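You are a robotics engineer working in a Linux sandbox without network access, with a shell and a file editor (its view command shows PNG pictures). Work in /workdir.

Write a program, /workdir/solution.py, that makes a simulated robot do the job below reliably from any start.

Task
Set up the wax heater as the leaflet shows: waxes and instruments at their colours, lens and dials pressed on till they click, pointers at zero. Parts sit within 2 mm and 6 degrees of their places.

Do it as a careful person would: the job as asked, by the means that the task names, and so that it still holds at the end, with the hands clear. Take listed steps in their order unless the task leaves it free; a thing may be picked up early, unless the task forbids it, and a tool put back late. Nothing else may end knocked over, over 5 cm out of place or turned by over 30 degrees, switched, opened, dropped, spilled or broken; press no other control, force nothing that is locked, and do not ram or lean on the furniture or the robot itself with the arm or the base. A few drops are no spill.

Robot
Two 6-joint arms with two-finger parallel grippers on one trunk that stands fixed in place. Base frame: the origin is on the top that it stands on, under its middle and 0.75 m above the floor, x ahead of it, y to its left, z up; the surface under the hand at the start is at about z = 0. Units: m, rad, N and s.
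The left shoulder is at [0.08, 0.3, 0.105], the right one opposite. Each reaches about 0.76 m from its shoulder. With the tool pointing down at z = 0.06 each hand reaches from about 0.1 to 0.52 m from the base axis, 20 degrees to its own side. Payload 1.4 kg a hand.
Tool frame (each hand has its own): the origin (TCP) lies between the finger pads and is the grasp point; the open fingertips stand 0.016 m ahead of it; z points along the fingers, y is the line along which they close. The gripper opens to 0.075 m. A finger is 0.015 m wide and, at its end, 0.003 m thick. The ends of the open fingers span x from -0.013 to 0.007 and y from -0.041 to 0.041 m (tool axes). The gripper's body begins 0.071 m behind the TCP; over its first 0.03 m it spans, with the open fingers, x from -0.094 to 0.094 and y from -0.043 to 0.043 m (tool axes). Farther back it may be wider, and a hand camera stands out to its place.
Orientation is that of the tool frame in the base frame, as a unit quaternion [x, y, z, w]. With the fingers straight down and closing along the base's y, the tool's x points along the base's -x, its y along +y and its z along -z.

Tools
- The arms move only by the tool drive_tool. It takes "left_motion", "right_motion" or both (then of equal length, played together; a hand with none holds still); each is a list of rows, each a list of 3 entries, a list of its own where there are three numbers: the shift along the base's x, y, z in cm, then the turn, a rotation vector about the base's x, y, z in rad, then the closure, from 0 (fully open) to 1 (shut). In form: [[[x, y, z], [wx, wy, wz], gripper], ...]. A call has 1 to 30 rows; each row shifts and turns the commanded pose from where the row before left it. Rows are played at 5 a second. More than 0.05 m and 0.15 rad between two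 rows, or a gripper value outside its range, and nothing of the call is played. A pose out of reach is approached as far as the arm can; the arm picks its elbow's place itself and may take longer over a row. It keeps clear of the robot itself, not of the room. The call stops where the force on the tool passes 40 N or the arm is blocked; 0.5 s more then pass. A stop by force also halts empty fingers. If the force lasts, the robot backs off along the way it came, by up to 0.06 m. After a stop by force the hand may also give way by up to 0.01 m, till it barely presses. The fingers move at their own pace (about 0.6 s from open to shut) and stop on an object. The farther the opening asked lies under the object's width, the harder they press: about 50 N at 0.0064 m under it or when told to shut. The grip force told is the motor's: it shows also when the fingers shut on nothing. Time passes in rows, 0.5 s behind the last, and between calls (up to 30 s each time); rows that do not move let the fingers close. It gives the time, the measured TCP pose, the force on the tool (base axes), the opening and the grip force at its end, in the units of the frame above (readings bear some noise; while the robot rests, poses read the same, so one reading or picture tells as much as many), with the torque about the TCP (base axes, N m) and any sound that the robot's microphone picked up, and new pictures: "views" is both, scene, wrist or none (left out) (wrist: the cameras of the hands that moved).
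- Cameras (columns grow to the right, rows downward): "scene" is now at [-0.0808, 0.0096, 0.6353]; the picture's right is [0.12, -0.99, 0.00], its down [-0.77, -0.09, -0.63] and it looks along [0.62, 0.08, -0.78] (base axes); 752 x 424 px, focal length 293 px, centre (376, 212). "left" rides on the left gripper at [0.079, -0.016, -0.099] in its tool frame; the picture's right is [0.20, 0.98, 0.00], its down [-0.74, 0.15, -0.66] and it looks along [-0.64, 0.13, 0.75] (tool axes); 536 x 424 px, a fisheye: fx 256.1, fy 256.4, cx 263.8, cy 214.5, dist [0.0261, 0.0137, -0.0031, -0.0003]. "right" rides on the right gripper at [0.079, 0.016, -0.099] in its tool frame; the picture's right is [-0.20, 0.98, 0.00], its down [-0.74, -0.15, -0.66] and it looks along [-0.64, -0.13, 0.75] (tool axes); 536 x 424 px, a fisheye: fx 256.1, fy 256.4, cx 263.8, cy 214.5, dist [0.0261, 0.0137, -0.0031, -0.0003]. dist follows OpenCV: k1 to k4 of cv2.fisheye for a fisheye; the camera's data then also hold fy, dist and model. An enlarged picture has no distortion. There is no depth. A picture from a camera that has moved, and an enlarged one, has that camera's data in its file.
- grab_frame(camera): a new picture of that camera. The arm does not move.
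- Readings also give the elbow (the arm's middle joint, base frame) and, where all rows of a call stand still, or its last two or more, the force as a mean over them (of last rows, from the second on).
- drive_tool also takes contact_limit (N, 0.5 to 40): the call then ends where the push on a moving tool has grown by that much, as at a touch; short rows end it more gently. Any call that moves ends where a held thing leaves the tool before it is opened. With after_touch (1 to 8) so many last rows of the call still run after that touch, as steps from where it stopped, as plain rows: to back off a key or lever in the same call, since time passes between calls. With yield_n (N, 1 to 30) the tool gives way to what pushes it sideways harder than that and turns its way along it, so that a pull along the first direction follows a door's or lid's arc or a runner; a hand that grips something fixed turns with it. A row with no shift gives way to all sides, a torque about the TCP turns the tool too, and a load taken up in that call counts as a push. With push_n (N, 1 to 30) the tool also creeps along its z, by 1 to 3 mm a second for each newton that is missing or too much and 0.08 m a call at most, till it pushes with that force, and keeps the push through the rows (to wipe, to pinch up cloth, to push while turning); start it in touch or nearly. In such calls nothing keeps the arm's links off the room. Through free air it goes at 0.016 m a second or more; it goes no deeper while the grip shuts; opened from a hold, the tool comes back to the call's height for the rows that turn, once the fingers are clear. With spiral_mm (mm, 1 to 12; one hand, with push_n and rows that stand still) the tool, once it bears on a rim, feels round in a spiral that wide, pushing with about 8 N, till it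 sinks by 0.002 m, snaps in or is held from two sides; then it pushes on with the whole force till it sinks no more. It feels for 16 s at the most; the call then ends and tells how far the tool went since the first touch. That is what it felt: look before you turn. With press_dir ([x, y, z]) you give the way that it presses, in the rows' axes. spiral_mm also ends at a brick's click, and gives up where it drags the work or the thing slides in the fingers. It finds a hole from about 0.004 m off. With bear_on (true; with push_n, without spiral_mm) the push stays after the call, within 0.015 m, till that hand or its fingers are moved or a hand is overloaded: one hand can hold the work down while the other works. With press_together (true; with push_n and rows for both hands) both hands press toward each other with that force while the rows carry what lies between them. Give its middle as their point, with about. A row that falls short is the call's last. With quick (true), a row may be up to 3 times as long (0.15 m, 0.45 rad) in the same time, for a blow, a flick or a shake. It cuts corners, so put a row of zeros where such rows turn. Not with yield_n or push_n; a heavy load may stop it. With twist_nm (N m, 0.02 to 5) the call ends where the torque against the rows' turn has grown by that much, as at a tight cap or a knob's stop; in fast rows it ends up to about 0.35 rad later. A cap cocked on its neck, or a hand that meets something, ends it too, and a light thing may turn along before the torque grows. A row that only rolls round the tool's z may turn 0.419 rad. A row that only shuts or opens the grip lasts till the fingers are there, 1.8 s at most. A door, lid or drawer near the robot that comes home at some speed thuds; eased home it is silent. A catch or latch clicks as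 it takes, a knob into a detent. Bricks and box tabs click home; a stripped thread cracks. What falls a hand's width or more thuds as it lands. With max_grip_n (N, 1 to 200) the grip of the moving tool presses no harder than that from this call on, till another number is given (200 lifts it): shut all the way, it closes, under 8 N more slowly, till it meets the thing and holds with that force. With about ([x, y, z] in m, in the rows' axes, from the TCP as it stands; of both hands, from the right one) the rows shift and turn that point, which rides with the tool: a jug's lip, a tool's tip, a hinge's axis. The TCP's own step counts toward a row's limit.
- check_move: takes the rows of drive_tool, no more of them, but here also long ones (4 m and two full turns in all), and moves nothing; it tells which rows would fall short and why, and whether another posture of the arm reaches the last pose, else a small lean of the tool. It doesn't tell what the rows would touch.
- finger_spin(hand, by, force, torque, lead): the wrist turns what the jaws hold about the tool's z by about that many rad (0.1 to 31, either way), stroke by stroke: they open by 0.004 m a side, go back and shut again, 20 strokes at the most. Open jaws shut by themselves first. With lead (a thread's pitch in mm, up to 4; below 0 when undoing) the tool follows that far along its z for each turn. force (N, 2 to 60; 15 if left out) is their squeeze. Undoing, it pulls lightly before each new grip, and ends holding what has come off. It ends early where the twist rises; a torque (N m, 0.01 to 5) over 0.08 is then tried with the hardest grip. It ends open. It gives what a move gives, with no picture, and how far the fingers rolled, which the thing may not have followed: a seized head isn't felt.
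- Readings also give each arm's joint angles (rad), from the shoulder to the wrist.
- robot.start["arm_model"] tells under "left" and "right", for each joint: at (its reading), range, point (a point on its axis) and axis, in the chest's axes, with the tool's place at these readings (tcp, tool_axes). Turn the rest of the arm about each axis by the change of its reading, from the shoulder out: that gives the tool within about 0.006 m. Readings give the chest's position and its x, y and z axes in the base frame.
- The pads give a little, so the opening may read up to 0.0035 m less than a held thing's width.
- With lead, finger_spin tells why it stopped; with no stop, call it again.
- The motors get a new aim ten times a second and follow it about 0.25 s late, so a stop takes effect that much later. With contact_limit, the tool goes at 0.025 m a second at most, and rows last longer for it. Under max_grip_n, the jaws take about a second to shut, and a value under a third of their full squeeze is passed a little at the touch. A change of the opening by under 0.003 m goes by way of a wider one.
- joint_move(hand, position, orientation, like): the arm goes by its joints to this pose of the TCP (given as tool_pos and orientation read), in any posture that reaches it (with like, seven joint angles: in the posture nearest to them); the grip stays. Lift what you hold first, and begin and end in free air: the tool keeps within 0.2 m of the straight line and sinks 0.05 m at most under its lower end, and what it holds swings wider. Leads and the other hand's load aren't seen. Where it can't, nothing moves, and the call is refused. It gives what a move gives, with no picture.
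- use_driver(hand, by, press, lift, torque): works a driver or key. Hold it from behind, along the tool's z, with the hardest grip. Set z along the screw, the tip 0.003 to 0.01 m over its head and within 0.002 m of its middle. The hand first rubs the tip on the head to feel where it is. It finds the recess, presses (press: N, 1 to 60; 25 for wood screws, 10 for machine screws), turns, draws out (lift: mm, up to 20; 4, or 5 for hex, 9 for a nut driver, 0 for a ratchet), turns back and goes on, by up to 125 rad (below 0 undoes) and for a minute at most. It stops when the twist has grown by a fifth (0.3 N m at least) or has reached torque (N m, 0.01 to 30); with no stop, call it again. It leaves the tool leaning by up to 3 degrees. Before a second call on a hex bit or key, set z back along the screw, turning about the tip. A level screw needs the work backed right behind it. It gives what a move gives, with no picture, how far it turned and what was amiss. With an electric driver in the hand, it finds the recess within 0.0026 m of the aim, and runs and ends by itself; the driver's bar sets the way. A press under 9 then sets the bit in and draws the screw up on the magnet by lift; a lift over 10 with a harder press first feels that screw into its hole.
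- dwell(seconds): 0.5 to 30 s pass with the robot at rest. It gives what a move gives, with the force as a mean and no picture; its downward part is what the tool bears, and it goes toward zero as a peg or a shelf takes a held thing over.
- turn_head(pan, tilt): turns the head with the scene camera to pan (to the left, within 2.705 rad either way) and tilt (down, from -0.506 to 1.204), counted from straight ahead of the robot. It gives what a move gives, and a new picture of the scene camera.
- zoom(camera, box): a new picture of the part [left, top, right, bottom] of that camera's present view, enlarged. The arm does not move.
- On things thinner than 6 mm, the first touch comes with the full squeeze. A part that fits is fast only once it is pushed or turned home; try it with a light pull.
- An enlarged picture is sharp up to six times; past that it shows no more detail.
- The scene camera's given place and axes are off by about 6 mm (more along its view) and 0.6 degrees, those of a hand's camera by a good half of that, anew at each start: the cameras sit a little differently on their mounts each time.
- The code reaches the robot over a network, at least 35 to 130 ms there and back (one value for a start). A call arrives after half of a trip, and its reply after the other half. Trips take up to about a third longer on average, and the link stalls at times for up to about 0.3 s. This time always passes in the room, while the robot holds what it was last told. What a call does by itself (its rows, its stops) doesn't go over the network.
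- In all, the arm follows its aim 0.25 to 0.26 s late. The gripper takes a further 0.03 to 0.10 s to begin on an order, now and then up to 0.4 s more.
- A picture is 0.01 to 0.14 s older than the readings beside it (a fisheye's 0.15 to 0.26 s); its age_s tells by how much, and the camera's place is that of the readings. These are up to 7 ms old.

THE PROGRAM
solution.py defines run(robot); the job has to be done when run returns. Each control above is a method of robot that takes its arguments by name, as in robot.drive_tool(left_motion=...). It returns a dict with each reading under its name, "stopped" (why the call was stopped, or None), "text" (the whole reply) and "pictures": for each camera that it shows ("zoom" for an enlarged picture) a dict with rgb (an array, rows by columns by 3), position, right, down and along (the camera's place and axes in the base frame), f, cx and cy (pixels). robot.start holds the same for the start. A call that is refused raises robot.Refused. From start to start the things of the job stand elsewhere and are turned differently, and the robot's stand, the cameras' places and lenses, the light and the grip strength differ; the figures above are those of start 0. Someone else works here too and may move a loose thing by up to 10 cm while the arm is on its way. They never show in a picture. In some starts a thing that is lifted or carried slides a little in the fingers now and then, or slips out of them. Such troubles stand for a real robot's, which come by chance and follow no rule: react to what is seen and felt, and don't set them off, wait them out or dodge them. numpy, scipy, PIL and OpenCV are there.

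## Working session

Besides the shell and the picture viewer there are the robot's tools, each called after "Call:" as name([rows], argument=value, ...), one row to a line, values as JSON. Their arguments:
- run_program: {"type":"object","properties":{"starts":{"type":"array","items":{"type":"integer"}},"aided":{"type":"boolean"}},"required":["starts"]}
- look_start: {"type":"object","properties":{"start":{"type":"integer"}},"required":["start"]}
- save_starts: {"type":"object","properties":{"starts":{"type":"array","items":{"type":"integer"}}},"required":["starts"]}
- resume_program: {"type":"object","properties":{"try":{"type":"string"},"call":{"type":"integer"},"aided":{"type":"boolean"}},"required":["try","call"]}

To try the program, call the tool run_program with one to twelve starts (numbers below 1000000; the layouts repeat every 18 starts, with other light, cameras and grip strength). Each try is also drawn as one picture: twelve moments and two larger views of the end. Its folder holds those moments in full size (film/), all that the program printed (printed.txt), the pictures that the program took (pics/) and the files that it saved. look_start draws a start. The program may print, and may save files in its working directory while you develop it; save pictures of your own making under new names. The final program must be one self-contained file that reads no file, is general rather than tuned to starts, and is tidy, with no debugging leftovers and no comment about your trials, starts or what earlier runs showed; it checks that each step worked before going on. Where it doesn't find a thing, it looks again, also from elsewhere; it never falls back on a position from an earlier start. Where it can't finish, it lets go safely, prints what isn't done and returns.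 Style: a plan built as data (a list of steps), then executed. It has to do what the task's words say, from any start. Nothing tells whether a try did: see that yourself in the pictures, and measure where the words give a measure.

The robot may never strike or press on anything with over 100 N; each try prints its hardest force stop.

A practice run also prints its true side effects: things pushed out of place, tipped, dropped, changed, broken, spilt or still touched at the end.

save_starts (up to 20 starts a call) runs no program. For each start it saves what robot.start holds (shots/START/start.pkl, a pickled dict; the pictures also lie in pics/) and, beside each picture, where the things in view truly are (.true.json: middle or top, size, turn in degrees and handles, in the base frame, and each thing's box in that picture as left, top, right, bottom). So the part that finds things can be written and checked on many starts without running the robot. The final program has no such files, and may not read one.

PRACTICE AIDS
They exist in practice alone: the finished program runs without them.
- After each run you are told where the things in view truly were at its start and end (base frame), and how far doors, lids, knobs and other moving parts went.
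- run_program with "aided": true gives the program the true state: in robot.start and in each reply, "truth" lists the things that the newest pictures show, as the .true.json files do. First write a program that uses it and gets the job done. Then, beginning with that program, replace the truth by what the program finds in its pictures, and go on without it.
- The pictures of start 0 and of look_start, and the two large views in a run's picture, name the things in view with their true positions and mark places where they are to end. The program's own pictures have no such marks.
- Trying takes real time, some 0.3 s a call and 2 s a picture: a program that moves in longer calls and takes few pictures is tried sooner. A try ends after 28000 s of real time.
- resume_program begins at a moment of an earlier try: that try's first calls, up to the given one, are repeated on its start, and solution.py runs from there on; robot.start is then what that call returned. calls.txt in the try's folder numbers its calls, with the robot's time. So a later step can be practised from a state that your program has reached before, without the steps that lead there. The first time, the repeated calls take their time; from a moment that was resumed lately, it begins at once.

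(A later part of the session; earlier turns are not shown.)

```bash
cd /workdir; cat src/kin.py src/cam.py
```

```text
import copy

import cv2
import numpy as np
from scipy.spatial.transform import Rotation

# ---------------------------------------------------------------- geometry
X, Y, Z = np.eye(3)
DOWN = np.diag([-1.0, 1.0, -1.0])
SIDE = {'left': 1.0, 'right': -1.0}
LOW = np.array([-2.583, -1.536, 0.035, -1.536, 0.035, -2.059])
HIGH = np.array([3.019, 2.059, 3.054, 1.536, 3.107, 2.059])
SHOULDER_R, SHOULDER_Z, UPPER, FORE, WRIST = 0.02, 0.105, 0.264, (0.245, 0.06), 0.074
TOOL = np.array([0.044, 0.0, 0.1663])


def rot(v):
    return cv2.Rodrigues(np.asarray(v, float))[0]


def rotvec(R):
    return Rotation.from_matrix(R).as_rotvec()


def unit(v):
    return np.asarray(v, float) / np.linalg.norm(v)


def wrap(a):
    return (a + np.pi) % (2 * np.pi) - np.pi


class Pose:
    def __init__(self, p, R=np.eye(3)):
        self.p, self.R = np.array(p, float), np.array(R, float)

    def __matmul__(self, other):
        if isinstance(other, Pose):
            return Pose(self.R @ other.p + self.p, self.R @ other.R)
        return np.asarray(other, float) @ self.R.T + self.p

    @property
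    def inv(self):
        return Pose(-self.R.T @ self.p, self.R.T)

    @property
    def up(self):
        return self.R[:, 2]

    def moved(self, shift, turn=(0, 0, 0)):
        return Pose(self.p + shift, rot(turn) @ self.R)

    def minus(self, other):
        return np.concatenate([self.p - other.p, rotvec(self.R @ other.R.T)])


class Solid:
    """A box about its pose's origin or, if round, an upright cylinder."""

    def __init__(self, pose, half, is_round=False):
        self.pose, self.half, self.is_round = pose, np.array(half, float), is_round

    def distance(self, points):
        d = np.abs((points - self.pose.p) @ self.pose.R)
        if self.is_round:
            d = np.stack([np.hypot(d[..., 0], d[..., 1]), d[..., 2]], -1) - self.half[1:]
        else:
            d = d - self.half
        return np.linalg.norm(np.maximum(d, 0), axis=-1) + np.minimum(d.max(-1), 0)

    def hides(self, points, eye):
        """Whether the box lies between each point and the eye."""
        p, d = (points - self.pose.p) @ self.pose.R, (eye - points) @ self.pose.R + 1e-12
        a, b = (-self.half - p) / d, (self.half - p) / d
        return np.maximum(np.minimum(a, b).max(-1), 0) < np.minimum(np.maximum(a, b).min(-1), 1)

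    def corners(self):
        if self.is_round:
            a = np.arange(16) * np.pi / 8
            ring = [(x, y, z) for x, y in zip(np.cos(a), np.sin(a)) for z in (-1, 1)]
        else:
            ring = [(x, y, z) for x in (-1, 1) for y in (-1, 1) for z in (-1, 1)]
        return self.pose @ (ring * self.half)


def foot(hand):
    return np.array([0.06, 0.3 * SIDE[hand], 0.0])


def tool_axes(yaw, tilt):
    """Fingers down, leaning by tilt toward the heading yaw; they close level, across that heading."""
    return rot(Z * yaw) @ rot(-Y * tilt) @ DOWN


def chain(hand, q):
    """Shoulder, elbow, wrist, wrist centre, TCP and tool axes for six joint angles."""
    s = SIDE[hand]
    R = rot(-s * Z * q[0])
    shoulder = foot(hand) + R @ [SHOULDER_R, 0, SHOULDER_Z]
    R = R @ rot(Y * q[1])
    elbow = shoulder + R[:, 2] * UPPER
    R = R @ rot(Y * (q[2] - np.pi / 2))
    wrist = elbow + R @ [FORE[0], 0, FORE[1]]
    R = R @ rot(Y * (q[3] - np.pi / 2))
    centre = wrist - R[:, 2] * WRIST
    R = R @ rot(s * X * (q[4] - np.pi / 2)) @ rot(s * Z * q[5]) @ DOWN
    return shoulder, elbow, wrist, centre, centre + R @ TOOL, R


def fk(hand, q):
    return chain(hand, q)[4:]


def ik(hand, p, R):
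    """Joint angles of the elbow-up posture, or None out of reach."""
    s = SIDE[hand]
    w = p - R @ TOOL - foot(hand)
    az = np.arctan2(w[1], w[0])
    L = rot(-Z * az) @ R @ DOWN
    pitch = np.arctan2(L[0, 2], L[2, 2])
    L = rot(-Y * pitch) @ L
    roll = np.arctan2(-L[1, 2], L[2, 2])
    spin = np.arctan2(-L[0, 1], L[0, 0])
    r = np.hypot(w[0], w[1]) - SHOULDER_R + WRIST * np.sin(pitch)
    h = w[2] - SHOULDER_Z + WRIST * np.cos(pitch)
    fore = np.hypot(*FORE)
    c = (r * r + h * h - UPPER ** 2 - fore ** 2) / (2 * UPPER * fore)
    if abs(c) > 1:
        return None
    bend = np.arccos(c)
    q1 = np.arctan2(r, h) - np.arctan2(fore * np.sin(bend), UPPER + fore * c)
    q2 = bend + np.arctan2(FORE[1], FORE[0])
    return np.array([-s * az, q1, q2, pitch + np.pi - q1 - q2, s * roll + np.pi / 2, s * spin])


def joint_margin(q):
    return -1.0 if q is None else float(min((q - LOW).min(), (HIGH - q).min()))


# ---------------------------------------------------------------- cameras
class View:
    """A picture with its camera: axes R (columns right, down, along) and place p."""

    def __init__(self, pic):
        self.rgb = np.ascontiguousarray(pic['rgb'][:, :, :3])
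        self.p = np.array(pic['position'], float)
        u, _, vt = np.linalg.svd(np.array([pic['right'], pic['down'], pic['along']], float).T)
        self.R = u @ vt
        self.f = np.array([pic['f'], pic.get('fy') or pic['f']], float)
        self.c = np.array([pic['cx'], pic['cy']], float) - 0.5
        self.dist = np.array(pic['dist'], float) if pic.get('model') == 'fisheye' else None
        self.blurs, self.mask, self.cast = {}, None, np.zeros(2)

    def bend(self, theta):
        t2 = theta * theta
        k = self.dist
        return theta * (1 + t2 * (k[0] + t2 * (k[1] + t2 * (k[2] + t2 * k[3]))))

    def pixels(self, local):
        """Pixels of points given in the camera's own axes."""
        if self.dist is None:
            return local[..., :2] / np.maximum(local[..., 2:], 1e-4) * self.f + self.c
        r = np.hypot(local[..., 0], local[..., 1]) + 1e-12
        scale = self.bend(np.arctan2(r, local[..., 2])) / r
        return local[..., :2] * scale[..., None] * self.f + self.c

    def project(self, points):
        return self.pixels((np.asarray(points, float) - self.p) @ self.R)

    def rays(self, px):
        xy = (np.asarray(px, float) - self.c) / self.f
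        if self.dist is None:
            local = np.concatenate([xy, np.ones_like(xy[..., :1])], -1)
        else:
            r = np.linalg.norm(xy, axis=-1, keepdims=True) + 1e-12
            theta = r.copy()
            for _ in range(6):
                theta = theta * r / self.bend(theta)
            local = np.concatenate([xy / r * np.sin(theta), np.cos(theta)], -1)
        return local / np.linalg.norm(local, axis=-1, keepdims=True) @ self.R.T

    def on_level(self, px, z):
        d = self.rays(px)
        return self.p + d * ((z - self.p[2]) / np.minimum(d[..., 2:], -1e-3))

    def blurred(self, step):
        if step not in self.blurs:
            self.blurs[step] = cv2.GaussianBlur(self.rgb.astype(np.float32), (0, 0), 0.7 * step)
        return self.blurs[step]

    def shows(self, points, px):
        """Whether these points, at these pixels, lie in the picture and outside its mask."""
        h, w = self.rgb.shape[:2]
        ok = (px[..., 0] > 3) & (px[..., 0] < w - 4) & (px[..., 1] > 3) & (px[..., 1] < h - 4)
        ok &= (points - self.p) @ self.R[:, 2] > 0.01
        if self.mask is not None:
            ok[ok] = self.mask[px[ok][:, 1].astype(int), px[ok][:, 0].astype(int)] == 0
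        return ok

    def paint(self, mask, points, grow=0):
        """Marks in mask the convex hull of these points."""
        points = points[(points - self.p) @ self.R[:, 2] > 0.02]
        if len(points) > 2:
            hull = cv2.convexHull(np.clip(self.project(points), -2e4, 2e4).round().astype(np.int32))
            cv2.fillConvexPoly(mask, hull, 1)
            cv2.polylines(mask, [hull], True, 1, 2 * int(grow) + 1)
        return mask

    def blank(self):
        return np.zeros(self.rgb.shape[:2], np.uint8)


def stitch(views, f):
    """One view from enlarged pictures of the same camera."""
    ends = np.array([[-v.c / v.f, (np.array(v.rgb.shape[1::-1]) - 1 - v.c) / v.f] for v in views])
    low, high = ends[:, 0].min(0), ends[:, 1].max(0)
    whole, size = copy.copy(views[0]), tuple(int(n) for n in (high - low) * f)
    whole.f, whole.c, whole.blurs = np.array([f, f], float), -low * f, {}
    total, weight = np.zeros((*size[::-1], 3), np.float32), np.zeros(size[::-1], np.float32)
    for v in views:
        k = f / v.f[0]
        M = np.column_stack([np.eye(2) * k, whole.c - k * v.c])
        fade = cv2.distanceTransform(np.pad(np.ones(np.subtract(v.rgb.shape[:2], 2), np.uint8), 1), cv2.DIST_L1, 3)
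        fade = cv2.warpAffine(fade + 0.01, M, size)
        total += cv2.warpAffine(v.rgb, M, size, borderMode=cv2.BORDER_REPLICATE) * fade[..., None]
        weight += fade
    whole.rgb = (total / (weight[..., None] + 1e-9) + 0.5).astype(np.uint8)
    return whole
```

```bash
cd /workdir; cat src/fit.py src/turned.py
```

```text
# ---------------------------------------------------------------- fitting outlines to pictures
def segment(a, b, step, tag):
    """Edge samples: rows of point, tangent and tag. Seen from outside, the marked side lies to the left."""
    a, b = np.array(a, float), np.array(b, float)
    n = max(1, int(np.linalg.norm(b - a) / step + 0.5))
    points = a + (b - a) * ((np.arange(n) + 0.5) / n)[:, None]
    return np.column_stack([points, np.tile(unit(b - a), (n, 1)), np.full(n, tag)])


def circle(centre, radius, n, tag):
    a = 2 * np.pi * (np.arange(n) + 0.5) / n
    c, s, o = np.cos(a), np.sin(a), np.zeros(n)
    return np.column_stack([np.column_stack([c, s, o]) * radius + centre, -s, c, o, np.full(n, tag)])


def rectangle(x0, x1, y0, y1, z, step, tag):
    c = [(x0, y0, z), (x1, y0, z), (x1, y1, z), (x0, y1, z)]
    return np.vstack([segment(c[i], c[(i + 1) % 4], step, tag) for i in range(4)])


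def sample(image, px):
    px = px.astype(np.float32)
    return cv2.remap(image, px[..., 0], px[..., 1], cv2.INTER_LINEAR, borderMode=cv2.BORDER_REPLICATE)


def spread(shift, turn):
    """Information matrix of a pose that is known to within these shifts and turns."""
    return np.diag(1.0 / np.concatenate([np.broadcast_to(shift, 3), np.broadcast_to(turn, 3)]) ** 2)


# A tone tells how an edge looks: weights for the relative step in red, green and blue toward the
# marked side, a weight for the step's size, and how much the edge counts in a fit's score.
def step_tone(inner, outer):
    step = np.log(np.divide(inner, outer))
    gain = 1 / (0.2 * np.linalg.norm(step))
    return [*(2 * gain * unit(step)), -gain, 1]


def hue_tone(chroma):
    step = np.array([chroma[0], 0, chroma[1]])
    return [*(unit(step - step.mean()) / (0.05 + 0.07 * np.linalg.norm(step))), 0.8, 1]


DARK_TONE, LIGHT_TONE = [-2.4, -2.4, -2.4, 0, 1], [1.6, 1.6, 1.6, 0, 1]
PLAIN_TONE, CREASE_TONE = [0, 0, 0, 12, 1], [0, 0, 0, 12, 0.3]


class Fit:
    """Moves a shape till its edges lie on a picture's edges."""

    def __init__(self, view, shape, screens=()):
        self.view, self.shape, self.screens = view, shape, screens
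        self.tones = np.array(shape.tones, np.float32)
        self.pose, self.info, self.score, self.seen = None, np.zeros((6, 6)), 0.0, 0.0

    def lay(self, pose, most=260):
        """The visible edge samples: points, pixels, normals (toward the marked side) and tones."""
        view = self.view
        edges = self.shape.edges(pose.inv @ view.p)
        edges = edges[::len(edges) // most + 1]
        P = pose @ edges[:, :3]
        u = view.project(P)
        t = view.project(P + edges[:, 3:6] @ pose.R.T * 1e-4) - u
        t /= np.linalg.norm(t, axis=1, keepdims=True) + 1e-12
        ok = view.shows(P, u)
        for screen in self.screens:
            ok &= ~screen.hides(P, view.p)
        self.seen = ok.mean() if len(ok) else 0.0
        return P[ok], u[ok], np.column_stack([t[:, 1], -t[:, 0]])[ok], self.tones[edges[ok, 6].astype(int)]

    @staticmethod
    def contrast(step, tones):
        return np.einsum('nkc,nc->nk', step, tones[:, :3]) + np.sqrt((step * step).sum(2)) * tones[:, 3:4]

    def strength(self, u, n, tones, half, step):
        """How well the picture matches each edge at offsets along its normal."""
        s = np.arange(-half - 3, half + 4) * step
        at, image = u[:, None] + n[:, None] * s[None, :, None], self.view.blurred(step)
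        line = sum(sample(image, at + n[:, None, ::-1] * [k, -k]) for k in (-1.3 * step, 0, 1.3 * step)) / 3
        return s[3:-3], self.contrast((line[:, 4:-2] - line[:, 2:-4]) / ((line[:, 6:] + line[:, :-6]) / 2 + 15), tones)

    def run(self, pose, info, reach, prior=None):
        """Refines pose, searching reach pixels around the edges. info tells how well prior is known."""
        prior = prior or pose
        self.pose, self.score = pose, 0.0
        stages = [reach]
        while stages[-1] > 3.1:
            stages.append(max(3.0, stages[-1] * 0.55))
        for reach in stages + stages[-1:]:
            P, u, n, tones = self.lay(pose)
            if len(P) < 10:
                return self
            step = 1 if reach <= 9 else 2 if reach <= 20 else 4
            s, g = self.strength(u, n, tones, int(np.ceil(reach / step)) + 1, step)
            left, mid, right = g[:, :-2], g[:, 1:-1], g[:, 2:]
            peak = np.where((mid >= left) & (mid > right), np.tanh(np.maximum(mid, 0)) ** 2, 0)
            where = s[1:-1] + step * np.clip(0.5 * (left - right) / np.minimum(left - 2 * mid + right, -1e-9), -0.5, 0.5)
            slope = ((self.view.project(P + np.eye(3)[:, None] * 1e-5) - u) * n).sum(2).T * 1e5
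            J = np.hstack([slope, np.cross(P - pose.p, slope)])
            off, d = pose.minus(prior), np.zeros(6)
            for width in np.geomspace(reach * 0.6, max(0.8, reach * 0.2), 5):
                like = peak * np.exp(-0.5 * ((where - (J @ d)[:, None]) / width) ** 2)
                like /= like.sum(1, keepdims=True) + 0.08
                weight = like.sum(1) * min(1.0, 60.0 / len(P)) / (0.6 * width) ** 2
                goal = (like * where).sum(1) / (like.sum(1) + 1e-9)
                H = J.T @ (J * weight[:, None])
                d = np.linalg.solve(H + info, J.T @ (weight * goal) - info @ off)
            pose = pose.moved(d[:3], d[3:])
        slack = max(1.0, 2e-4 * np.linalg.norm(slope, axis=1).mean())
        support = (peak * np.exp(-0.5 * ((where - (J @ d)[:, None]) / slack) ** 2)).max(1)
        self.pose, self.info, self.score = pose, H, float(np.average(support, weights=tones[:, 4]))
        return self

    def search(self, pose, reach, step=2):
        """Shifts pose across the line of sight to where its outline meets the most edges; gives it and a score."""
        P, u, n, tones = self.lay(pose, 90)
        if len(P) < 10:
            return pose, 0.0
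        g = np.arange(-(reach // step), reach // step + 1) * step
        shifts = np.stack(np.meshgrid(g, g), -1).reshape(-1, 2)
        a, b = (sample(self.view.blurred(step), (u + n * k * step)[:, None] + shifts) for k in (1, -1))
        match = np.tanh(np.maximum(self.contrast((a - b) / ((a + b) / 2 + 15), tones), 0))
        total = tones[:, 4] @ match / tones[:, 4].sum() * (1 - 0.08 * (shifts ** 2).sum(1) / reach ** 2)
        mid = P.mean(0)
        ray = self.view.rays(self.view.project(mid) + shifts[np.argmax(total)])
        return pose.moved(self.view.p + ray * np.linalg.norm(mid - self.view.p) - mid), float(total.max())

    def scale(self, point):
        """Pixels per metre at a point."""
        return self.view.f[0] / max(0.03, (point - self.view.p) @ self.view.R[:, 2])

    def near(self, poses, reach, info, keep=1):
        """The best fit within about reach metres of any of these poses."""
        scale = self.scale(poses[0].p)
        step = 2 if scale * reach < 40 else 4 if scale * reach < 130 else 8
        found = sorted((self.search(p, max(step, scale * reach), step) for p in poses), key=lambda f: -f[1])
        fits = [copy.copy(self).run(pose, info, max(5.0, 0.003 * scale)) for pose, _ in found[:keep]]
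        return max(fits, key=lambda f: f.score)

    def sighting(self, known, doubt):
        """Where the camera stood, with its information matrix, if the thing is at known to within doubt."""
        eye = known @ self.pose.inv @ Pose(self.view.p, self.view.R)
        info = self.info - self.info @ np.linalg.solve(self.info + doubt, self.info)
        lever = np.eye(6)
        lever[:3, 3:] = np.cross(known.p - eye.p, np.eye(3))
        return eye, lever.T @ info @ lever


# ---------------------------------------------------------------- outlines
SKIP, MARKED, PLAIN, CREASE, WHITE = -1, 0, 1, 2, 3


class Turned:
    """A solid of revolution. Its profile runs from the bottom's middle out, up and in again, in mm:
    radius, height, the tag of the face that begins there, and how that corner shows between two
    visible faces (0 not, 1 faintly, 2 clearly, 3 as the foot of that face)."""

    def __init__(self, profile, tone=DARK_TONE, step=0.0012):
        self.tones = [tone, PLAIN_TONE, CREASE_TONE, LIGHT_TONE]
        table = np.array(profile, float)
        self.corner, self.face = table[:, :2] / 1000, table[:-1, 2].astype(int)
        self.crease = np.array([SKIP, CREASE, PLAIN, MARKED])[table[:, 3].astype(int)]
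        self.run = np.diff(self.corner, axis=0)
        self.normal = self.run[:, ::-1] * [1, -1] / np.linalg.norm(self.run, axis=1, keepdims=True)
        self.level = (self.normal * self.corner[:-1]).sum(1)
        self.step = step
        count = np.ceil(2 * np.pi * self.corner[1:-1, 0] / step).astype(int)
        self.ring = np.repeat(np.arange(1, len(table) - 1), count)
        self.angle = np.concatenate([np.linspace(0, 2 * np.pi, n, endpoint=False) for n in count])

    def hides(self, points, eye):
        """Whether the solid lies between each point and the eye."""
        p, d = points[:, None], (eye - points)[:, None]
        nr, nz = self.normal.T
        k, m = self.level - nz * p[..., 2], -nz * d[..., 2]
        a = nr ** 2 * (d[..., :2] ** 2).sum(2) - m * m + 1e-18
        b = nr ** 2 * (p[..., :2] * d[..., :2]).sum(2) - k * m
        root = b * b - a * (nr ** 2 * (p[..., :2] ** 2).sum(2) - k * k)
        hit = np.zeros(len(points), bool)
        for sign in (1, -1):
            t = (sign * np.sqrt(np.maximum(root, 0)) - b) / a
            at = p + d * t[..., None]
            rz = np.stack([np.hypot(at[..., 0], at[..., 1]), at[..., 2]], -1) - self.corner[:-1]
            along = (rz * self.run).sum(2) / (self.run ** 2).sum(1)
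            hit |= ((t > 0) & (t < 1) & (along >= 0) & (along <= 1) & (np.abs((rz * self.normal).sum(2)) < 1e-6)).any(1)
        return hit

    def edges(self, eye):
        def spun(rz, angle):
            return np.column_stack([rz[..., 0] * np.cos(angle), rz[..., 0] * np.sin(angle), rz[..., 1] + 0 * angle])

        i, angle = self.ring, self.angle
        points, before, after = (spun(rz, angle) for rz in (self.corner[i], self.normal[i - 1], self.normal[i]))
        sees_before, sees_after = (((eye - points) * n).sum(1) > 0 for n in (before, after))
        tags = np.where(sees_before & sees_after, self.crease[i],
                        np.where(sees_after, self.face[i], np.where(sees_before, self.face[i - 1], SKIP)))
        tangents = np.column_stack([-np.sin(angle), np.cos(angle), 0 * angle]) * np.where(sees_after, 1, -1)[:, None]
        rows, outward = [np.column_stack([points, tangents, tags])], [(before + after) / 2]
        for k, (nr, nz) in enumerate(self.normal):
            c = (self.level[k] - nz * eye[2]) / (nr * np.hypot(eye[0], eye[1]) + 1e-12)
            if nr > 0.01 and abs(c) < 1:
                for side in (1, -1):
                    at = np.array([np.arctan2(eye[1], eye[0]) + side * np.arccos(c)])
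                    ends = [spun(self.corner[j], at)[0] for j in (k, k + 1)][::side]
                    rows.append(segment(*ends, self.step, self.face[k]))
                    outward.append(np.repeat(spun(self.normal[k], at), len(rows[-1]), 0))
        rows, outward = np.vstack(rows), np.vstack(outward)
        used = rows[:, 6] != SKIP
        return rows[used][~self.hides(rows[used, :3] + outward[used] * 1e-4, eye)]
```

```bash
cd /workdir; cat src/shapes.py src/parts.py
```

```text
class Marks:
    """Fixed edges on a flat top."""

    def __init__(self, rows, tones):
        self.rows, self.tones = np.vstack(rows), tones

    def edges(self, eye):
        return self.rows


class Lofted:
    """A dark solid through rectangles at rising heights: rows of z, x0, x1, y0 and y1, in mm."""
    tones = [DARK_TONE]

    def __init__(self, sections, step):
        self.rings = np.array([[(x0, y0, z), (x1, y0, z), (x1, y1, z), (x0, y1, z)] for z, x0, x1, y0, y1 in sections]) / 1000
        last = len(sections) - 1
        faces = [[(0, i) for i in (3, 2, 1, 0)], [(last, i) for i in range(4)]]
        faces += [[(k, i), (k, (i + 1) % 4), (k + 1, (i + 1) % 4), (k + 1, i)] for k in range(last) for i in range(4)]
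        corners = np.array([[self.rings[c] for c in face] for face in faces])
        self.middle, self.normal = corners.mean(1), np.cross(corners[:, 2] - corners[:, 0], corners[:, 3] - corners[:, 1])
        owner = {(face[i - 1], face[i]): n for n, face in enumerate(faces) for i in range(4)}
        self.sides = [(n, owner[b, a], segment(self.rings[a], self.rings[b], step, MARKED)) for (a, b), n in owner.items()]

    def edges(self, eye):
        seen = ((eye - self.middle) * self.normal).sum(1) > 0
        return np.vstack([np.zeros((0, 7))] + [rows for near, far, rows in self.sides if seen[near] and not seen[far]])


class Fingers:
    """Both fingers at an opening, in the tool's axes."""
    tones = [DARK_TONE]
    SECTIONS = ((-54, -65, 7.7, 3.5, 24.5), (-13, -31, 7.4, 0.8, 7.7), (14.8, -6, 6.5, 0, 3), (16, -4.5, 5.5, 0.1, 2))

    def __init__(self, opening):
        half = opening * 500
        self.both = [Lofted([(z, x0, x1, *sorted((s * (y0 + half), s * (y1 + half)))) for z, x0, x1, y0, y1 in self.SECTIONS],
                            0.0006) for s in (1, -1)]

    def edges(self, eye):
        rows = np.vstack([finger.edges(eye) for finger in self.both])
        return rows[rows[:, 2] > -0.03]


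class DialShape(Turned):
    """The dial, with its pointer along y."""

    def __init__(self):
        super().__init__([(0, 0, MARKED, 0), (12.5, 0, MARKED, 0), (12.5, 11, SKIP, 0), (12, 11.01, MARKED, 0),
                          (12, 14.7, MARKED, 1), (10.7, 16, MARKED, 1), (0, 16, SKIP, 0)])
        self.pointer = rectangle(-0.0011, 0.0011, 0.001, 0.0105, 0.016, 0.0007, WHITE)

    def edges(self, eye):
        return np.vstack([super().edges(eye), self.pointer[:len(self.pointer) * (eye[2] > 0.03)]])


# Chroma: the logarithms of red and of blue over green, in neutral light.
CHROMA = {'red': (0.97, -0.08), 'pink': (0.41, 0.10), 'blue': (-0.55, 0.56), 'green': (-0.60, -0.50),
          'amber': (0.45, -1.5), 'orange': (0.75, -0.95), 'purple': (0.45, 0.8), 'teal': (-1.1, 0.0)}
TABLE_CHROMA, CREAM_CHROMA = np.array([0.075, -0.16]), np.array([0.035, -0.09])
WAXES, HANDLES = ('red', 'pink', 'blue', 'green'), ('orange', 'purple', 'teal')
RING_X, RING_TOP = (-0.036, 0.0, 0.036), 0.030


class StandShape(Lofted):
    """The stand, with x from its orange ring to its teal one."""
    tones = [DARK_TONE] + [hue_tone(CHROMA[c]) for c in HANDLES]

    def __init__(self):
        super().__init__([(0, -54, 54, -11, 11), (28, -54, 54, -11, 11)], 0.002)
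        self.collars = np.vstack([circle((x, 0, RING_TOP), 0.009, 30, 1 + i) for i, x in enumerate(RING_X)]
                                 + [circle((x, 0, RING_TOP - 0.0018), 0.0051, 14, MARKED) for x in RING_X])

    def edges(self, eye):
        return np.vstack([super().edges(eye), self.collars[:len(self.collars) * (unit(eye - Z * RING_TOP)[2] > 0.25)]])


DECK, WELL_DEPTH = 0.046, 0.022
WELL_X, WELL_Y = (-0.078, -0.026, 0.026, 0.078), 0.002
HEATER_HALF = np.array([0.11, 0.072, DECK / 2])


class HeaterShape:
    """The marks on the heater's deck. Its axes: x toward the green well, y toward the stand."""
    CREAM, GREY = (215, 208, 185), (140, 142, 140)
    BARS = ((205, 80, 72), (232, 142, 160), (65, 110, 180), (72, 140, 78))
    WELLS = ((120, 45, 42), (145, 78, 95), (35, 62, 115), (45, 90, 50))

    def __init__(self, filled=()):
        rows = [rectangle(-0.10385, 0.10385, -0.0239, 0.0278, DECK, 0.004, 0)]
        self.tones = [step_tone(self.GREY, self.CREAM)]
        for x, bar in zip(WELL_X, self.BARS):
            rows.append(rectangle(x - 0.014, x + 0.014, -0.031, -0.026, DECK, 0.002, len(self.tones)))
            self.tones.append(step_tone(bar, self.CREAM))
        rows += [rectangle(x - 0.00075, x + 0.00075, -0.0389, -0.0329, DECK, 0.002, len(self.tones)) for x in (-0.07, 0.07)]
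        self.tones.append(step_tone((90, 88, 80), self.CREAM))
        rim = [((-0.098, -0.072), (0.098, -0.072)), ((0.11, -0.06), (0.11, 0.06)),
               ((0.098, 0.072), (-0.098, 0.072)), ((-0.11, 0.06), (-0.11, -0.06))]
        rows += [segment((*a, DECK), (*b, DECK), 0.005, len(self.tones)) for a, b in rim]
        self.tones.append([3, 3, 4, 0, 1])
        self.flat, self.lips = np.vstack(rows), np.zeros((0, 7))
        for i, (x, well) in enumerate(zip(WELL_X, self.WELLS)):
            if i not in filled:
                self.lips = np.vstack([self.lips, circle((x, WELL_Y, DECK - 0.0019), 0.0186, 32, len(self.tones))])
                self.tones.append(step_tone(well, self.GREY))

    def edges(self, eye):
        sight = eye - self.lips[:, :3]
        in_view = self.lips[:, 4] * sight[:, 0] - self.lips[:, 3] * sight[:, 1] < 0.7 * sight[:, 2]
        return np.vstack([self.flat, self.lips[in_view]])


# ---------------------------------------------------------------- the parts
MAT = 0.008


class Kind:
    """What is known of a kind of part. Its origin is the middle of its underside; sizes are in mm.
    bulk: stacked pieces (from, to, half length[, half width]); blot: the size of its patch of colour;
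    rests: the turns about y, in degrees, in which it can lie."""

    def __init__(self, name, colour, shape, bulk, blot, rests, whole=None):
        self.name, self.colour, self.shape, self.whole = name, colour, shape, whole or shape
        self.blot, self.rests = blot / 1000, rests
        self.pieces = [Solid(Pose(Z * (a + b) / 2000), np.array([r[0], r[-1], (b - a) / 2]) / 1000, len(r) == 1)
                       for a, b, *r in bulk]
        self.hull = np.vstack([piece.corners() for piece in self.pieces])
        self.height = self.hull[:, 2].max()
        self.middle = Z * self.height * (0.65 if name == 'lid' else 0.5)
        self.is_round = self.pieces[0].is_round

    def solids(self, pose):
        return [Solid(pose @ piece.pose, piece.half, piece.is_round) for piece in self.pieces]

    def resting(self, point, R, level):
        """The pose with these axes whose middle is over point and that just touches the level."""
        return Pose([*(point - R @ self.middle)[:2], level - (self.hull @ R[2]).min()], R)

    def attitudes(self, upright):
        """The ways in which it may stand, upright or nearly so, or else lie."""
        turns = [rot(Z * a) for a in np.arange(12 if self.is_round else 24) * np.pi / (6 if self.is_round else 12)]
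        if not self.is_round:
            return turns if upright else [R @ rot(np.array(v) * np.pi / 2) for v in (X, Y, -Y, 2 * X) for R in turns]
        if upright:
            return [np.eye(3)] + [R @ rot(Y * 0.36) @ R.T for R in turns[::2] if self.name != 'instrument']
        if self.name == 'instrument':
            turns += [R @ rot(Z * np.pi / 12) for R in turns]
        return [R @ rot(Y * np.radians(a)) for a in self.rests[1:] for R in turns[:1 if a == 180 else None]]


def handle(colour, start):
    return Turned([(0, 0, SKIP, 0), (3.5, 0, start, 0), (4.5, 1, start, 0), (4.5, 26, MARKED, 0), (4.5, 71.5, MARKED, 0),
                   (2.7, 78, MARKED, 0), (0, 78, SKIP, 0)], hue_tone(CHROMA[colour]), 0.0008)


POT = Kind('pot', 'steel', Turned([(0, 0, PLAIN, 0), (16.5, 0, PLAIN, 0), (18, 1.5, CREASE, 0), (18, 38, PLAIN, 2), (16.3, 38, PLAIN, 2),
                                   (16.3, 2, SKIP, 0), (0, 2, SKIP, 0)]), [(0, 38, 18)], 30, (0, 90, 180))
PLUGS = [Kind('plug', c, Turned([(0, 0, MARKED, 0), (12.4, 0, MARKED, 1), (13.5, 1.1, MARKED, 1), (13.5, 24.9, MARKED, 1), (12.4, 26, MARKED, 1),
                                 (0, 26, SKIP, 0)], hue_tone(CHROMA[c])), [(0, 26, 13.5)], 24, (0, 90)) for c in WAXES]
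LID = Kind('lid', 'dark', Turned([(0, 0, SKIP, 0), (15.5, 0, SKIP, 0), (15.5, 5, SKIP, 0), (19.5, 5, PLAIN, 0), (19.5, 7.3, PLAIN, 0), (7, 9, MARKED, 3),
                                  (7, 22, MARKED, 1), (6, 23, MARKED, 1), (0, 23, SKIP, 0)]),
           [(0, 5, 15.5), (5, 9, 19.5), (9, 23, 7)], 14, (0, 129, 180))
LENS = Kind('lens', 'amber', Turned([(0, 0, MARKED, 0), (8, 0, MARKED, 0)]
                                    + [(8 * np.cos(a), 9.6 + 4.6 * np.sin(a), MARKED, 0) for a in np.linspace(0, np.pi / 2, 7)],
                                    hue_tone(CHROMA['amber']), 0.0007), [(0, 14.2, 8)], 14, (0, 90, 180))
DIAL = Kind('dial', 'dark', DialShape(), [(0, 16, 13)], 22, (0, 90, 180))
STAND = Kind('stand', 'dark', StandShape(), [(0, 30, 54, 11)], 30, (0, 90, 180, 270))
INSTRUMENTS = [Kind('instrument', c, handle(c, SKIP), [(0, 108, 4.5)], 10, (0, 90), handle(c, MARKED)) for c in HANDLES]
STOCK = {STAND: 1, **{k: 1 for k in PLUGS + INSTRUMENTS}, LENS: 1, DIAL: 2, LID: 4, POT: 4}


class Part:
    def __init__(self, kind, pose, score=1.0):
        self.kind, self.pose, self.score = kind, pose, score

    @property
    def middle(self):
        return self.pose @ self.kind.middle

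    def solids(self):
        return self.kind.solids(self.pose)
```

```bash
cd /workdir; cat src/survey.py src/arm.py
```

```text
# ---------------------------------------------------------------- finding things
def chroma_of(rgb):
    log = np.log(rgb + 4.0)
    return log[..., ::2] - log[..., 1:2]


def heater_body(pose):
    return Solid(pose @ Pose(Z * DECK / 2), HEATER_HALF)


class Chart:
    """A view redrawn as a map of a level square, for finding patches of colour."""
    CELL = 0.002

    def __init__(self, view, level, centre=(0.36, 0.0), half=(0.38, 0.86)):
        self.view, self.level = view, level
        x, y = (np.arange(c - h, c + h, self.CELL) for c, h in zip(centre, half))
        self.points = np.dstack([*np.meshgrid(x, y, indexing='ij'), np.full((len(x), len(y)), level + 0.012)])
        self.px = view.project(self.points)
        self.free = view.shows(self.points, self.px)
        self.rgb = sample(view.blurred(1 if view.f[0] < 3000 * np.linalg.norm(view.p - [*centre, 0]) else 4), self.px)
        self.chroma = chroma_of(self.rgb) - view.cast
        usual = cv2.medianBlur(self.rgb.astype(np.uint8), 51)
        self.change = np.log(self.rgb + 8) - np.log(usual + 8.0)

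    def cover(self, solids, grow=2):
        """Takes what these solids hide out of the search."""
        mask = self.view.blank()
        for solid in solids:
            self.view.paint(mask, solid.corners(), grow)
        self.free &= sample(mask, self.px) == 0

    def patch(self, colour):
        """How much each cell looks like that colour."""
        if colour == 'steel':
            like = np.tanh(np.linalg.norm(self.change, axis=2) / 0.2) ** 2
        elif colour == 'dark':
            like = (self.change.mean(2) < -0.4) & (np.linalg.norm(self.chroma, axis=2) < 0.4)
        else:
            known = {**CHROMA, 'table': TABLE_CHROMA * 1.4, 'grey': (0, 0)}
            apart = {name: np.linalg.norm(self.chroma - c, axis=2) / (0.6 + np.linalg.norm(c)) for name, c in known.items()}
            like = apart[colour] <= np.minimum(np.min(list(apart.values()), 0) + 0.04, 0.4)
        return (like * self.free).astype(np.float32)

    def spots(self, colour, size, least, most):
        """The middles of the strongest patches of that colour and size."""
        heap = cv2.GaussianBlur(self.patch(colour), (0, 0), 0.4 * size / self.CELL)
        found = []
        while len(found) < most and heap.max() > least:
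            i, j = np.unravel_index(heap.argmax(), heap.shape)
            found.append(self.points[i, j])
            cv2.circle(heap, (int(j), int(i)), int(1.1 * size / self.CELL), 0, -1)
        return found

    def regions(self, mask, thinnest):
        """The points of each connected region of mask, the largest first."""
        n = int(thinnest / self.CELL) | 1
        count, labels, stats, _ = cv2.connectedComponentsWithStats(cv2.morphologyEx(mask.astype(np.uint8), cv2.MORPH_OPEN, np.ones((n, n))))
        return [self.points[labels == i] for i in 1 + np.argsort(-stats[1:, cv2.CC_STAT_AREA])[:4]]


def pointed(view, pose):
    """The dial's pose, turned about its axis to where the picture shows its pointer."""
    a = np.radians(np.arange(0, 360, 4))
    line = np.linspace(0.003, 0.0095, 6)[:, None, None] * np.column_stack([-np.sin(a), np.cos(a), 0 * a]) + Z * DIAL.height
    light = np.sort(sample(view.blurred(1), view.project(pose @ line)).mean(2), 0)[1:4].mean(0)
    return Pose(pose.p, pose.R @ rot(Z * a[np.argmax(light + np.roll(light, 1) + np.roll(light, -1))]))


def fit_part(view, kind, poses, reach, info, screens=(), keep=1, held=False):
    """The best fit of a part near any of these poses."""
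    fit = Fit(view, kind.whole if held else kind.shape, screens).near(poses, reach, info, keep)
    if kind is DIAL:
        turned = copy.copy(fit).run(pointed(view, fit.pose), info, 5)
        fit = max(fit, turned, key=lambda f: f.score)
    return fit


def purity(fit, kind):
    """The share of the fitted part's inside that has the part's colour."""
    view = fit.view
    P, u, n, tones = fit.lay(fit.pose)
    marked = (tones == fit.tones[MARKED]).all(1)
    if kind.colour == 'steel' or not marked.any():
        return float(kind.colour == 'steel')
    at = (u + n * 0.002 * fit.scale(fit.pose.p))[marked]
    inside = sample(view.blurred(1), at[None])[0]
    chroma = chroma_of(inside) - view.cast
    if kind.colour == 'dark':
        return float(((inside.mean(1) < 0.55 * np.percentile(view.rgb[::8, ::8], 80)) & (np.linalg.norm(chroma, axis=1) < 0.45)).mean())
    apart = {name: np.linalg.norm(chroma - c, axis=1) / (0.6 + np.linalg.norm(c)) for name, c in {**CHROMA, 'table': TABLE_CHROMA}.items()}
    return float((apart[kind.colour] <= np.min(list(apart.values()), 0) + 0.04).mean())


def find_at(view, kind, point, levels, screens, upright):
    """The best fit of a part that rests where the view shows point."""
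    ray = unit(point - view.p)
    poses = []
    for R in kind.attitudes(upright):
        level = levels(point)
        middle = kind.resting(point, R, level) @ kind.middle
        poses.append(kind.resting(view.p + ray * (middle[2] - view.p[2]) / ray[2], R, level))
    reach = 0.03 if kind.height > 0.1 or kind is STAND else 0.012 if kind is POT else 0.006
    fit = fit_part(view, kind, poses, reach, spread((0.01, 0.01, 0.003), 0.12), screens, 3)
    fit.score *= min(1.0, 0.3 + purity(fit, kind)) * min(1.0, 0.25 + fit.seen)
    return fit


def find_parts(chart, wanted, levels, screens, least=0.5):
    """Looks for so many parts of each kind: first standing ones, then, of those still missing, lying ones."""
    found = []
    for upright in (True, False):
        for kind in STOCK:
            missing = wanted.get(kind, 0) - sum(p.kind is kind and (p.score > 0.7 or upright) for p in found)
            if missing <= 0:
                continue
            spots = chart.spots(kind.colour, kind.blot, 0.2, 2 * missing + (8 if kind is POT else 3))
            fits = [find_at(chart.view, kind, point, levels, screens, upright) for point in spots]
            found += [Part(kind, f.pose, f.score - (0 if upright else 0.04)) for f in fits if f.score > least]
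            found = distinct(found, wanted)
            chart.cover([s for p in found if p.kind is kind and p.score > 0.7 for s in p.solids()], 3)
    return found


def distinct(parts, wanted):
    """The best of these finds that do not stand in one another's place."""
    kept = []
    for part in sorted(parts, key=lambda p: -p.score - 0.15 * (p.kind is STAND)):
        clash = any(min(s.distance(b.middle) for s in a.solids()) < 0.003 for other in kept for a, b in ((part, other), (other, part)))
        if not clash and sum(p.kind is part.kind for p in kept) < wanted.get(part.kind, 0):
            kept.append(part)
    return kept


def find_heater(view):
    """The heater, from pairs of its coloured wells or bars."""
    chart = Chart(view, DECK - 0.012)
    spots = [(x, p) for x, colour in zip(WELL_X, WAXES) for size in (0.03, 0.008) for p in chart.spots(colour, size, 0.2, 4)]
    poses = []
    for xa, a in spots:
        for xb, b in spots:
            if xb - xa > 0.1 and abs(np.linalg.norm(b - a) - (xb - xa)) < 0.008:
                R = rot(Z * np.arctan2(b[1] - a[1], b[0] - a[0]))
                poses += [Pose(a - R @ [xa, y, DECK], R) for y in (WELL_Y, -0.0285)]
    return Fit(view, HeaterShape()).near(poses, 0.008, spread(0.015, 0.04), 3) if poses else None


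PLATES = Marks([segment(*[(x, s * y, 0.001) for x, y in ends][::s], 0.003, MARKED) for s in (1, -1)
                for ends in (((0.0265, 0.255), (0.0265, 0.205)), ((0.032, 0.2), (0.088, 0.2)), ((0.0935, 0.205), (0.0935, 0.255)))], [DARK_TONE])


def true_eye(view, heater):
    """The scene camera's place, set right by the arms' base plates and by the heater standing flat."""
    given, origin = Pose(view.p, view.R), Pose(Z * 0)
    plates = Fit(view, PLATES).near([origin], 0.025, spread(0.015, 0.015))
    flat = Pose(heater.pose.p * [1, 1, 0], rot(Z * heading_of(heater.pose.R)))
    sightings = [(given, spread(0.007, 0.011)), heater.sighting(flat, spread((1, 1, 0.0005), (0.003, 0.003, 1)))]
    if plates.score > 0.5:
        sightings.append(plates.sighting(origin, spread(0.0005, 0.002)))
    step = np.linalg.solve(sum(info for _, info in sightings), sum(info @ eye.minus(given) for eye, info in sightings))
    return given.moved(step[:3], step[3:])


def heading_of(R):
    return np.arctan2(R[1, 0], R[0, 0])


def outline(points):
    return cv2.convexHull(points[:, :2].astype(np.float32))[:, 0]


def find_mats(chart, table):
    """The two square mats."""
    light = chart.rgb.mean(2) / np.median(chart.rgb.mean(2)[table])
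    grey = (np.linalg.norm(chart.chroma - (-0.015, 0.025), axis=2) < 0.075) & (light > 0.4) & (light < 0.9) & chart.free
    shape = Marks([rectangle(-0.13, 0.13, -0.13, 0.13, MAT, 0.006, 0)], [step_tone((118, 120, 124), (185, 172, 146))])
    mats = []
    for points in chart.regions(grey, 0.012):
        if len(points) * chart.CELL ** 2 > 0.025 and len(mats) < 2:
            centre, _, angle = cv2.minAreaRect(outline(points))
            poses = [Pose([*centre, 0], rot(Z * np.radians(angle + a))) for a in (-4, 0, 4)]
            pose = Fit(chart.view, shape).near(poses, 0.04, spread((0.02, 0.02, 1e-4), (1e-3, 1e-3, 0.1))).pose
            mats.append(Solid(pose, (0.13, 0.13, MAT)))
    return mats


def find_leaflet(chart, table):
    """The leaflet's board as a leaning slab, from its lower edge."""
    light = chart.rgb.mean(2) / np.median(chart.rgb.mean(2)[table])
    white = (np.linalg.norm(chart.chroma, axis=2) < 0.09) & (light > 0.8) & chart.free & (chart.points[..., 0] > 0.42)
    white = cv2.morphologyEx(white.astype(np.uint8), cv2.MORPH_CLOSE, np.ones((5, 5)))
    for points in chart.regions(white, 0.02)[:1]:
        points = chart.view.on_level(chart.view.project(points), 0.002)
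        shape = Marks([segment((0, 0.21, 0.001), (0, -0.21, 0.001), 0.005, 0), segment((0, -0.21, 0), (0.035, -0.21, 0.1), 0.004, 0),
                       segment((0.035, 0.21, 0.1), (0, 0.21, 0), 0.004, 0)], [[0.5, 1.5, 5, 0, 1]])
        poses = []
        for R in (rot(Z * a) for a in np.radians(np.arange(-20, 21, 2))):
            local = points @ R
            front = np.percentile(local[:, 0], 0.3)
            edge = local[local[:, 0] < front + 0.03, 1]
            poses.append(Pose(R @ [front, (edge.min() + edge.max()) / 2, 0], R))
        pose = Fit(chart.view, shape).near(poses, 0.03, spread((0.02, 0.03, 1e-4), (1e-3, 1e-3, 0.1)), 2).pose
        return pose
    return None


# ---------------------------------------------------------------- the arms
OPENING = 0.075


def joint_axes(hand, q):
    """A point on each joint's axis, and the axes."""
    shoulder, elbow, wrist, centre, _, R = chain(hand, q)
    s = SIDE[hand]
    turned = rot(-s * Z * q[0])
    a = turned[:, 1]
    roll = turned @ rot(Y * (q[1] + q[2] + q[3] - np.pi))[:, 0]
    return np.array([foot(hand), shoulder, elbow, wrist, centre, centre]), np.array([-s * Z, a, a, a, s * roll, -s * R[:, 2]])


def jacobian(hand, q, point):
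    P, A = joint_axes(hand, q)
    return np.vstack([np.cross(A, point - P).T, A.T])


class Arm:
    """One arm. Its joints' zeros and its camera's seat are estimated from what the camera sees."""

    def __init__(self, link, hand):
        self.link, self.hand = link, hand
        self.zero = np.zeros(6)
        self.command = self.read()
        self.closure = 0.0
        view = View(link.last['pictures'][hand])
        self.given_mount = self.read().inv @ Pose(view.p, view.R)
        self.mount = self.given_mount
        self.mount_prior = (self.given_mount, spread(0.003, 0.005))
        self.sightings = []

    def reading(self, name):
        return self.link.last[f'{self.hand}_{name}']

    def read(self):
        return Pose(self.reading('tool_pos'), Rotation.from_quat(self.reading('orientation')).as_matrix())

    def motors(self, read=None):
        read = read or self.read()
        q = ik(self.hand, read.p, read.R)
        return np.delete(self.reading('joint angles'), 2) if q is None else q

    def tool(self, read=None):
        """Where the tool truly is."""
        return Pose(*fk(self.hand, self.motors(read) + self.zero))

    def solve(self, pose, margin=0.03):
        """The motor angles that truly put the tool at pose, or None."""
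        q = ik(self.hand, pose.p, pose.R)
        return None if q is None or joint_margin(q - self.zero) < margin else q - self.zero

    def rows(self, path, closure, pace):
        """Rows from the present command along a path of motor angles; pace is the longest step."""
        out, q = [], self.motors(self.command)
        for goal in path:
            probe = [Pose(*fk(self.hand, q + (goal - q) * t)) for t in np.linspace(0, 1, 7)]
            steps = np.array([b.minus(a) for a, b in zip(probe, probe[1:])])
            need = np.maximum(np.linalg.norm(steps[:, :3], axis=1) / pace, np.linalg.norm(steps[:, 3:], axis=1) / 0.13)
            n = max(1, int(np.ceil(need.max() * 6)))
            out += [Pose(*fk(self.hand, q + (goal - q) * k / n)) for k in range(1, n + 1)]
            q = goal
        steps = [b.minus(a) for a, b in zip([self.command] + out, out)]
        return [[(d[:3] * 100).tolist(), d[3:].tolist(), closure] for d in steps], out[-1]

    def follow(self, path, closure=None, pace=0.04, rest=0, **options):
        """Drives along a path of motor angles; tells why it was stopped, if it was."""
        return self.link.drive({self: path}, closure, pace, rest, **options)

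    def picture(self, point=None, radius=None):
        """A view of the hand's camera at its true place: the whole, or enlarged around a ball."""
        if point is None:
            view = View(self.link.call('grab_frame', camera=self.hand)['pictures'][self.hand])
        else:
            whole = View(self.link.start['pictures'][self.hand])
            local = (self.tool() @ self.mount).inv @ point
            view = self.link.zoom(self.hand, whole, local, radius)
        view.read = Pose(view.p, view.R) @ self.given_mount.inv
        self.place(view)
        return view

    def place(self, view):
        view.tool = self.tool(view.read)
        eye = view.tool @ self.mount
        view.p, view.R = eye.p, eye.R

    def learn(self, view, eye, info):
        """Takes in that the camera stood at eye when it took view, and estimates zeros and seat anew."""
        self.sightings.append((self.motors(view.read), eye, np.linalg.inv(np.linalg.inv(info) + np.linalg.inv(spread(0.001, 0.004)))))
        seat, seat_info = self.mount_prior
        for _ in range(4):
            H = np.zeros((12, 12))
            H[:6, :6], H[6:, 6:] = np.eye(6) / 0.05 ** 2, seat_info
            g = -H @ np.concatenate([self.zero, self.mount.minus(seat)])
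            for q, eye, weight in self.sightings:
                tool = Pose(*fk(self.hand, q + self.zero))
                camera = tool @ self.mount
                J = np.hstack([jacobian(self.hand, q + self.zero, camera.p), np.kron(np.eye(2), tool.R)])
                miss = eye.minus(camera)
                weight = weight / (1 + (miss @ weight @ miss / 30 if len(self.sightings) > 3 else 0))
                H += J.T @ weight @ J
                g += J.T @ weight @ miss
            d = np.linalg.solve(H, g)
            self.zero, self.mount = self.zero + d[:6], self.mount.moved(d[6:9], d[9:])


class Link:
    """The robot's controls, with the newest readings."""

    def __init__(self, robot):
        self.robot, self.start, self.last = robot, robot.start, dict(robot.start)

    def call(self, name, **arguments):
        reply = getattr(self.robot, name)(**arguments)
        if 'left_tool_pos' in reply:
            self.last = reply
        return reply

    def drive(self, paths, closure=None, pace=0.04, rest=0, **options):
        rows, ends = {}, {}
        for arm, path in paths.items():
            arm.closure = arm.closure if closure is None else float(closure)
            rows[arm], ends[arm] = arm.rows(path, arm.closure, pace)
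        n = max(len(r) for r in rows.values()) + rest
        for arm in rows:
            rows[arm] += [[[0, 0, 0], [0, 0, 0], arm.closure]] * (n - len(rows[arm]))
        for i in range(0, n, 30):
            reply = self.call('drive_tool', **{arm.hand + '_motion': r[i:i + 30] for arm, r in rows.items()}, **options)
            if reply['stopped']:
                for arm in rows:
                    arm.command = arm.read()
                return reply['stopped']
        for arm in rows:
            arm.command = ends[arm]
        return None

    def zoom(self, camera, whole, local, radius):
        """An enlarged view around a ball given in the camera's own axes."""
        half = np.tan(np.arcsin(min(0.85, radius / np.linalg.norm(local))))
        across = unit(np.cross(Y, local))
        ring = unit(local) + half * np.array([across, -across, np.cross(unit(local), across), np.cross(across, unit(local))])
        px = whole.pixels(ring) + 0.5
        size = whole.rgb.shape[1::-1]
        low, high = np.clip(px.min(0), 0, np.subtract(size, 20)), np.clip(px.max(0), 20, size)
        box = [float(v) for v in (*low, *np.maximum(high, low + 20))]
        return View(self.call('zoom', camera=camera, box=box)['pictures']['zoom'])


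def eye_from(view, fit, known):
    """Where the camera stood, with its information matrix, if the fitted thing truly is at known."""
    fix = known @ fit.pose.inv
    eye = fix @ Pose(view.p, view.R)
    lever = np.eye(6)
    lever[:3, 3:] = np.cross(known.p - eye.p, np.eye(3))
    return eye, lever.T @ fit.info @ lever
```

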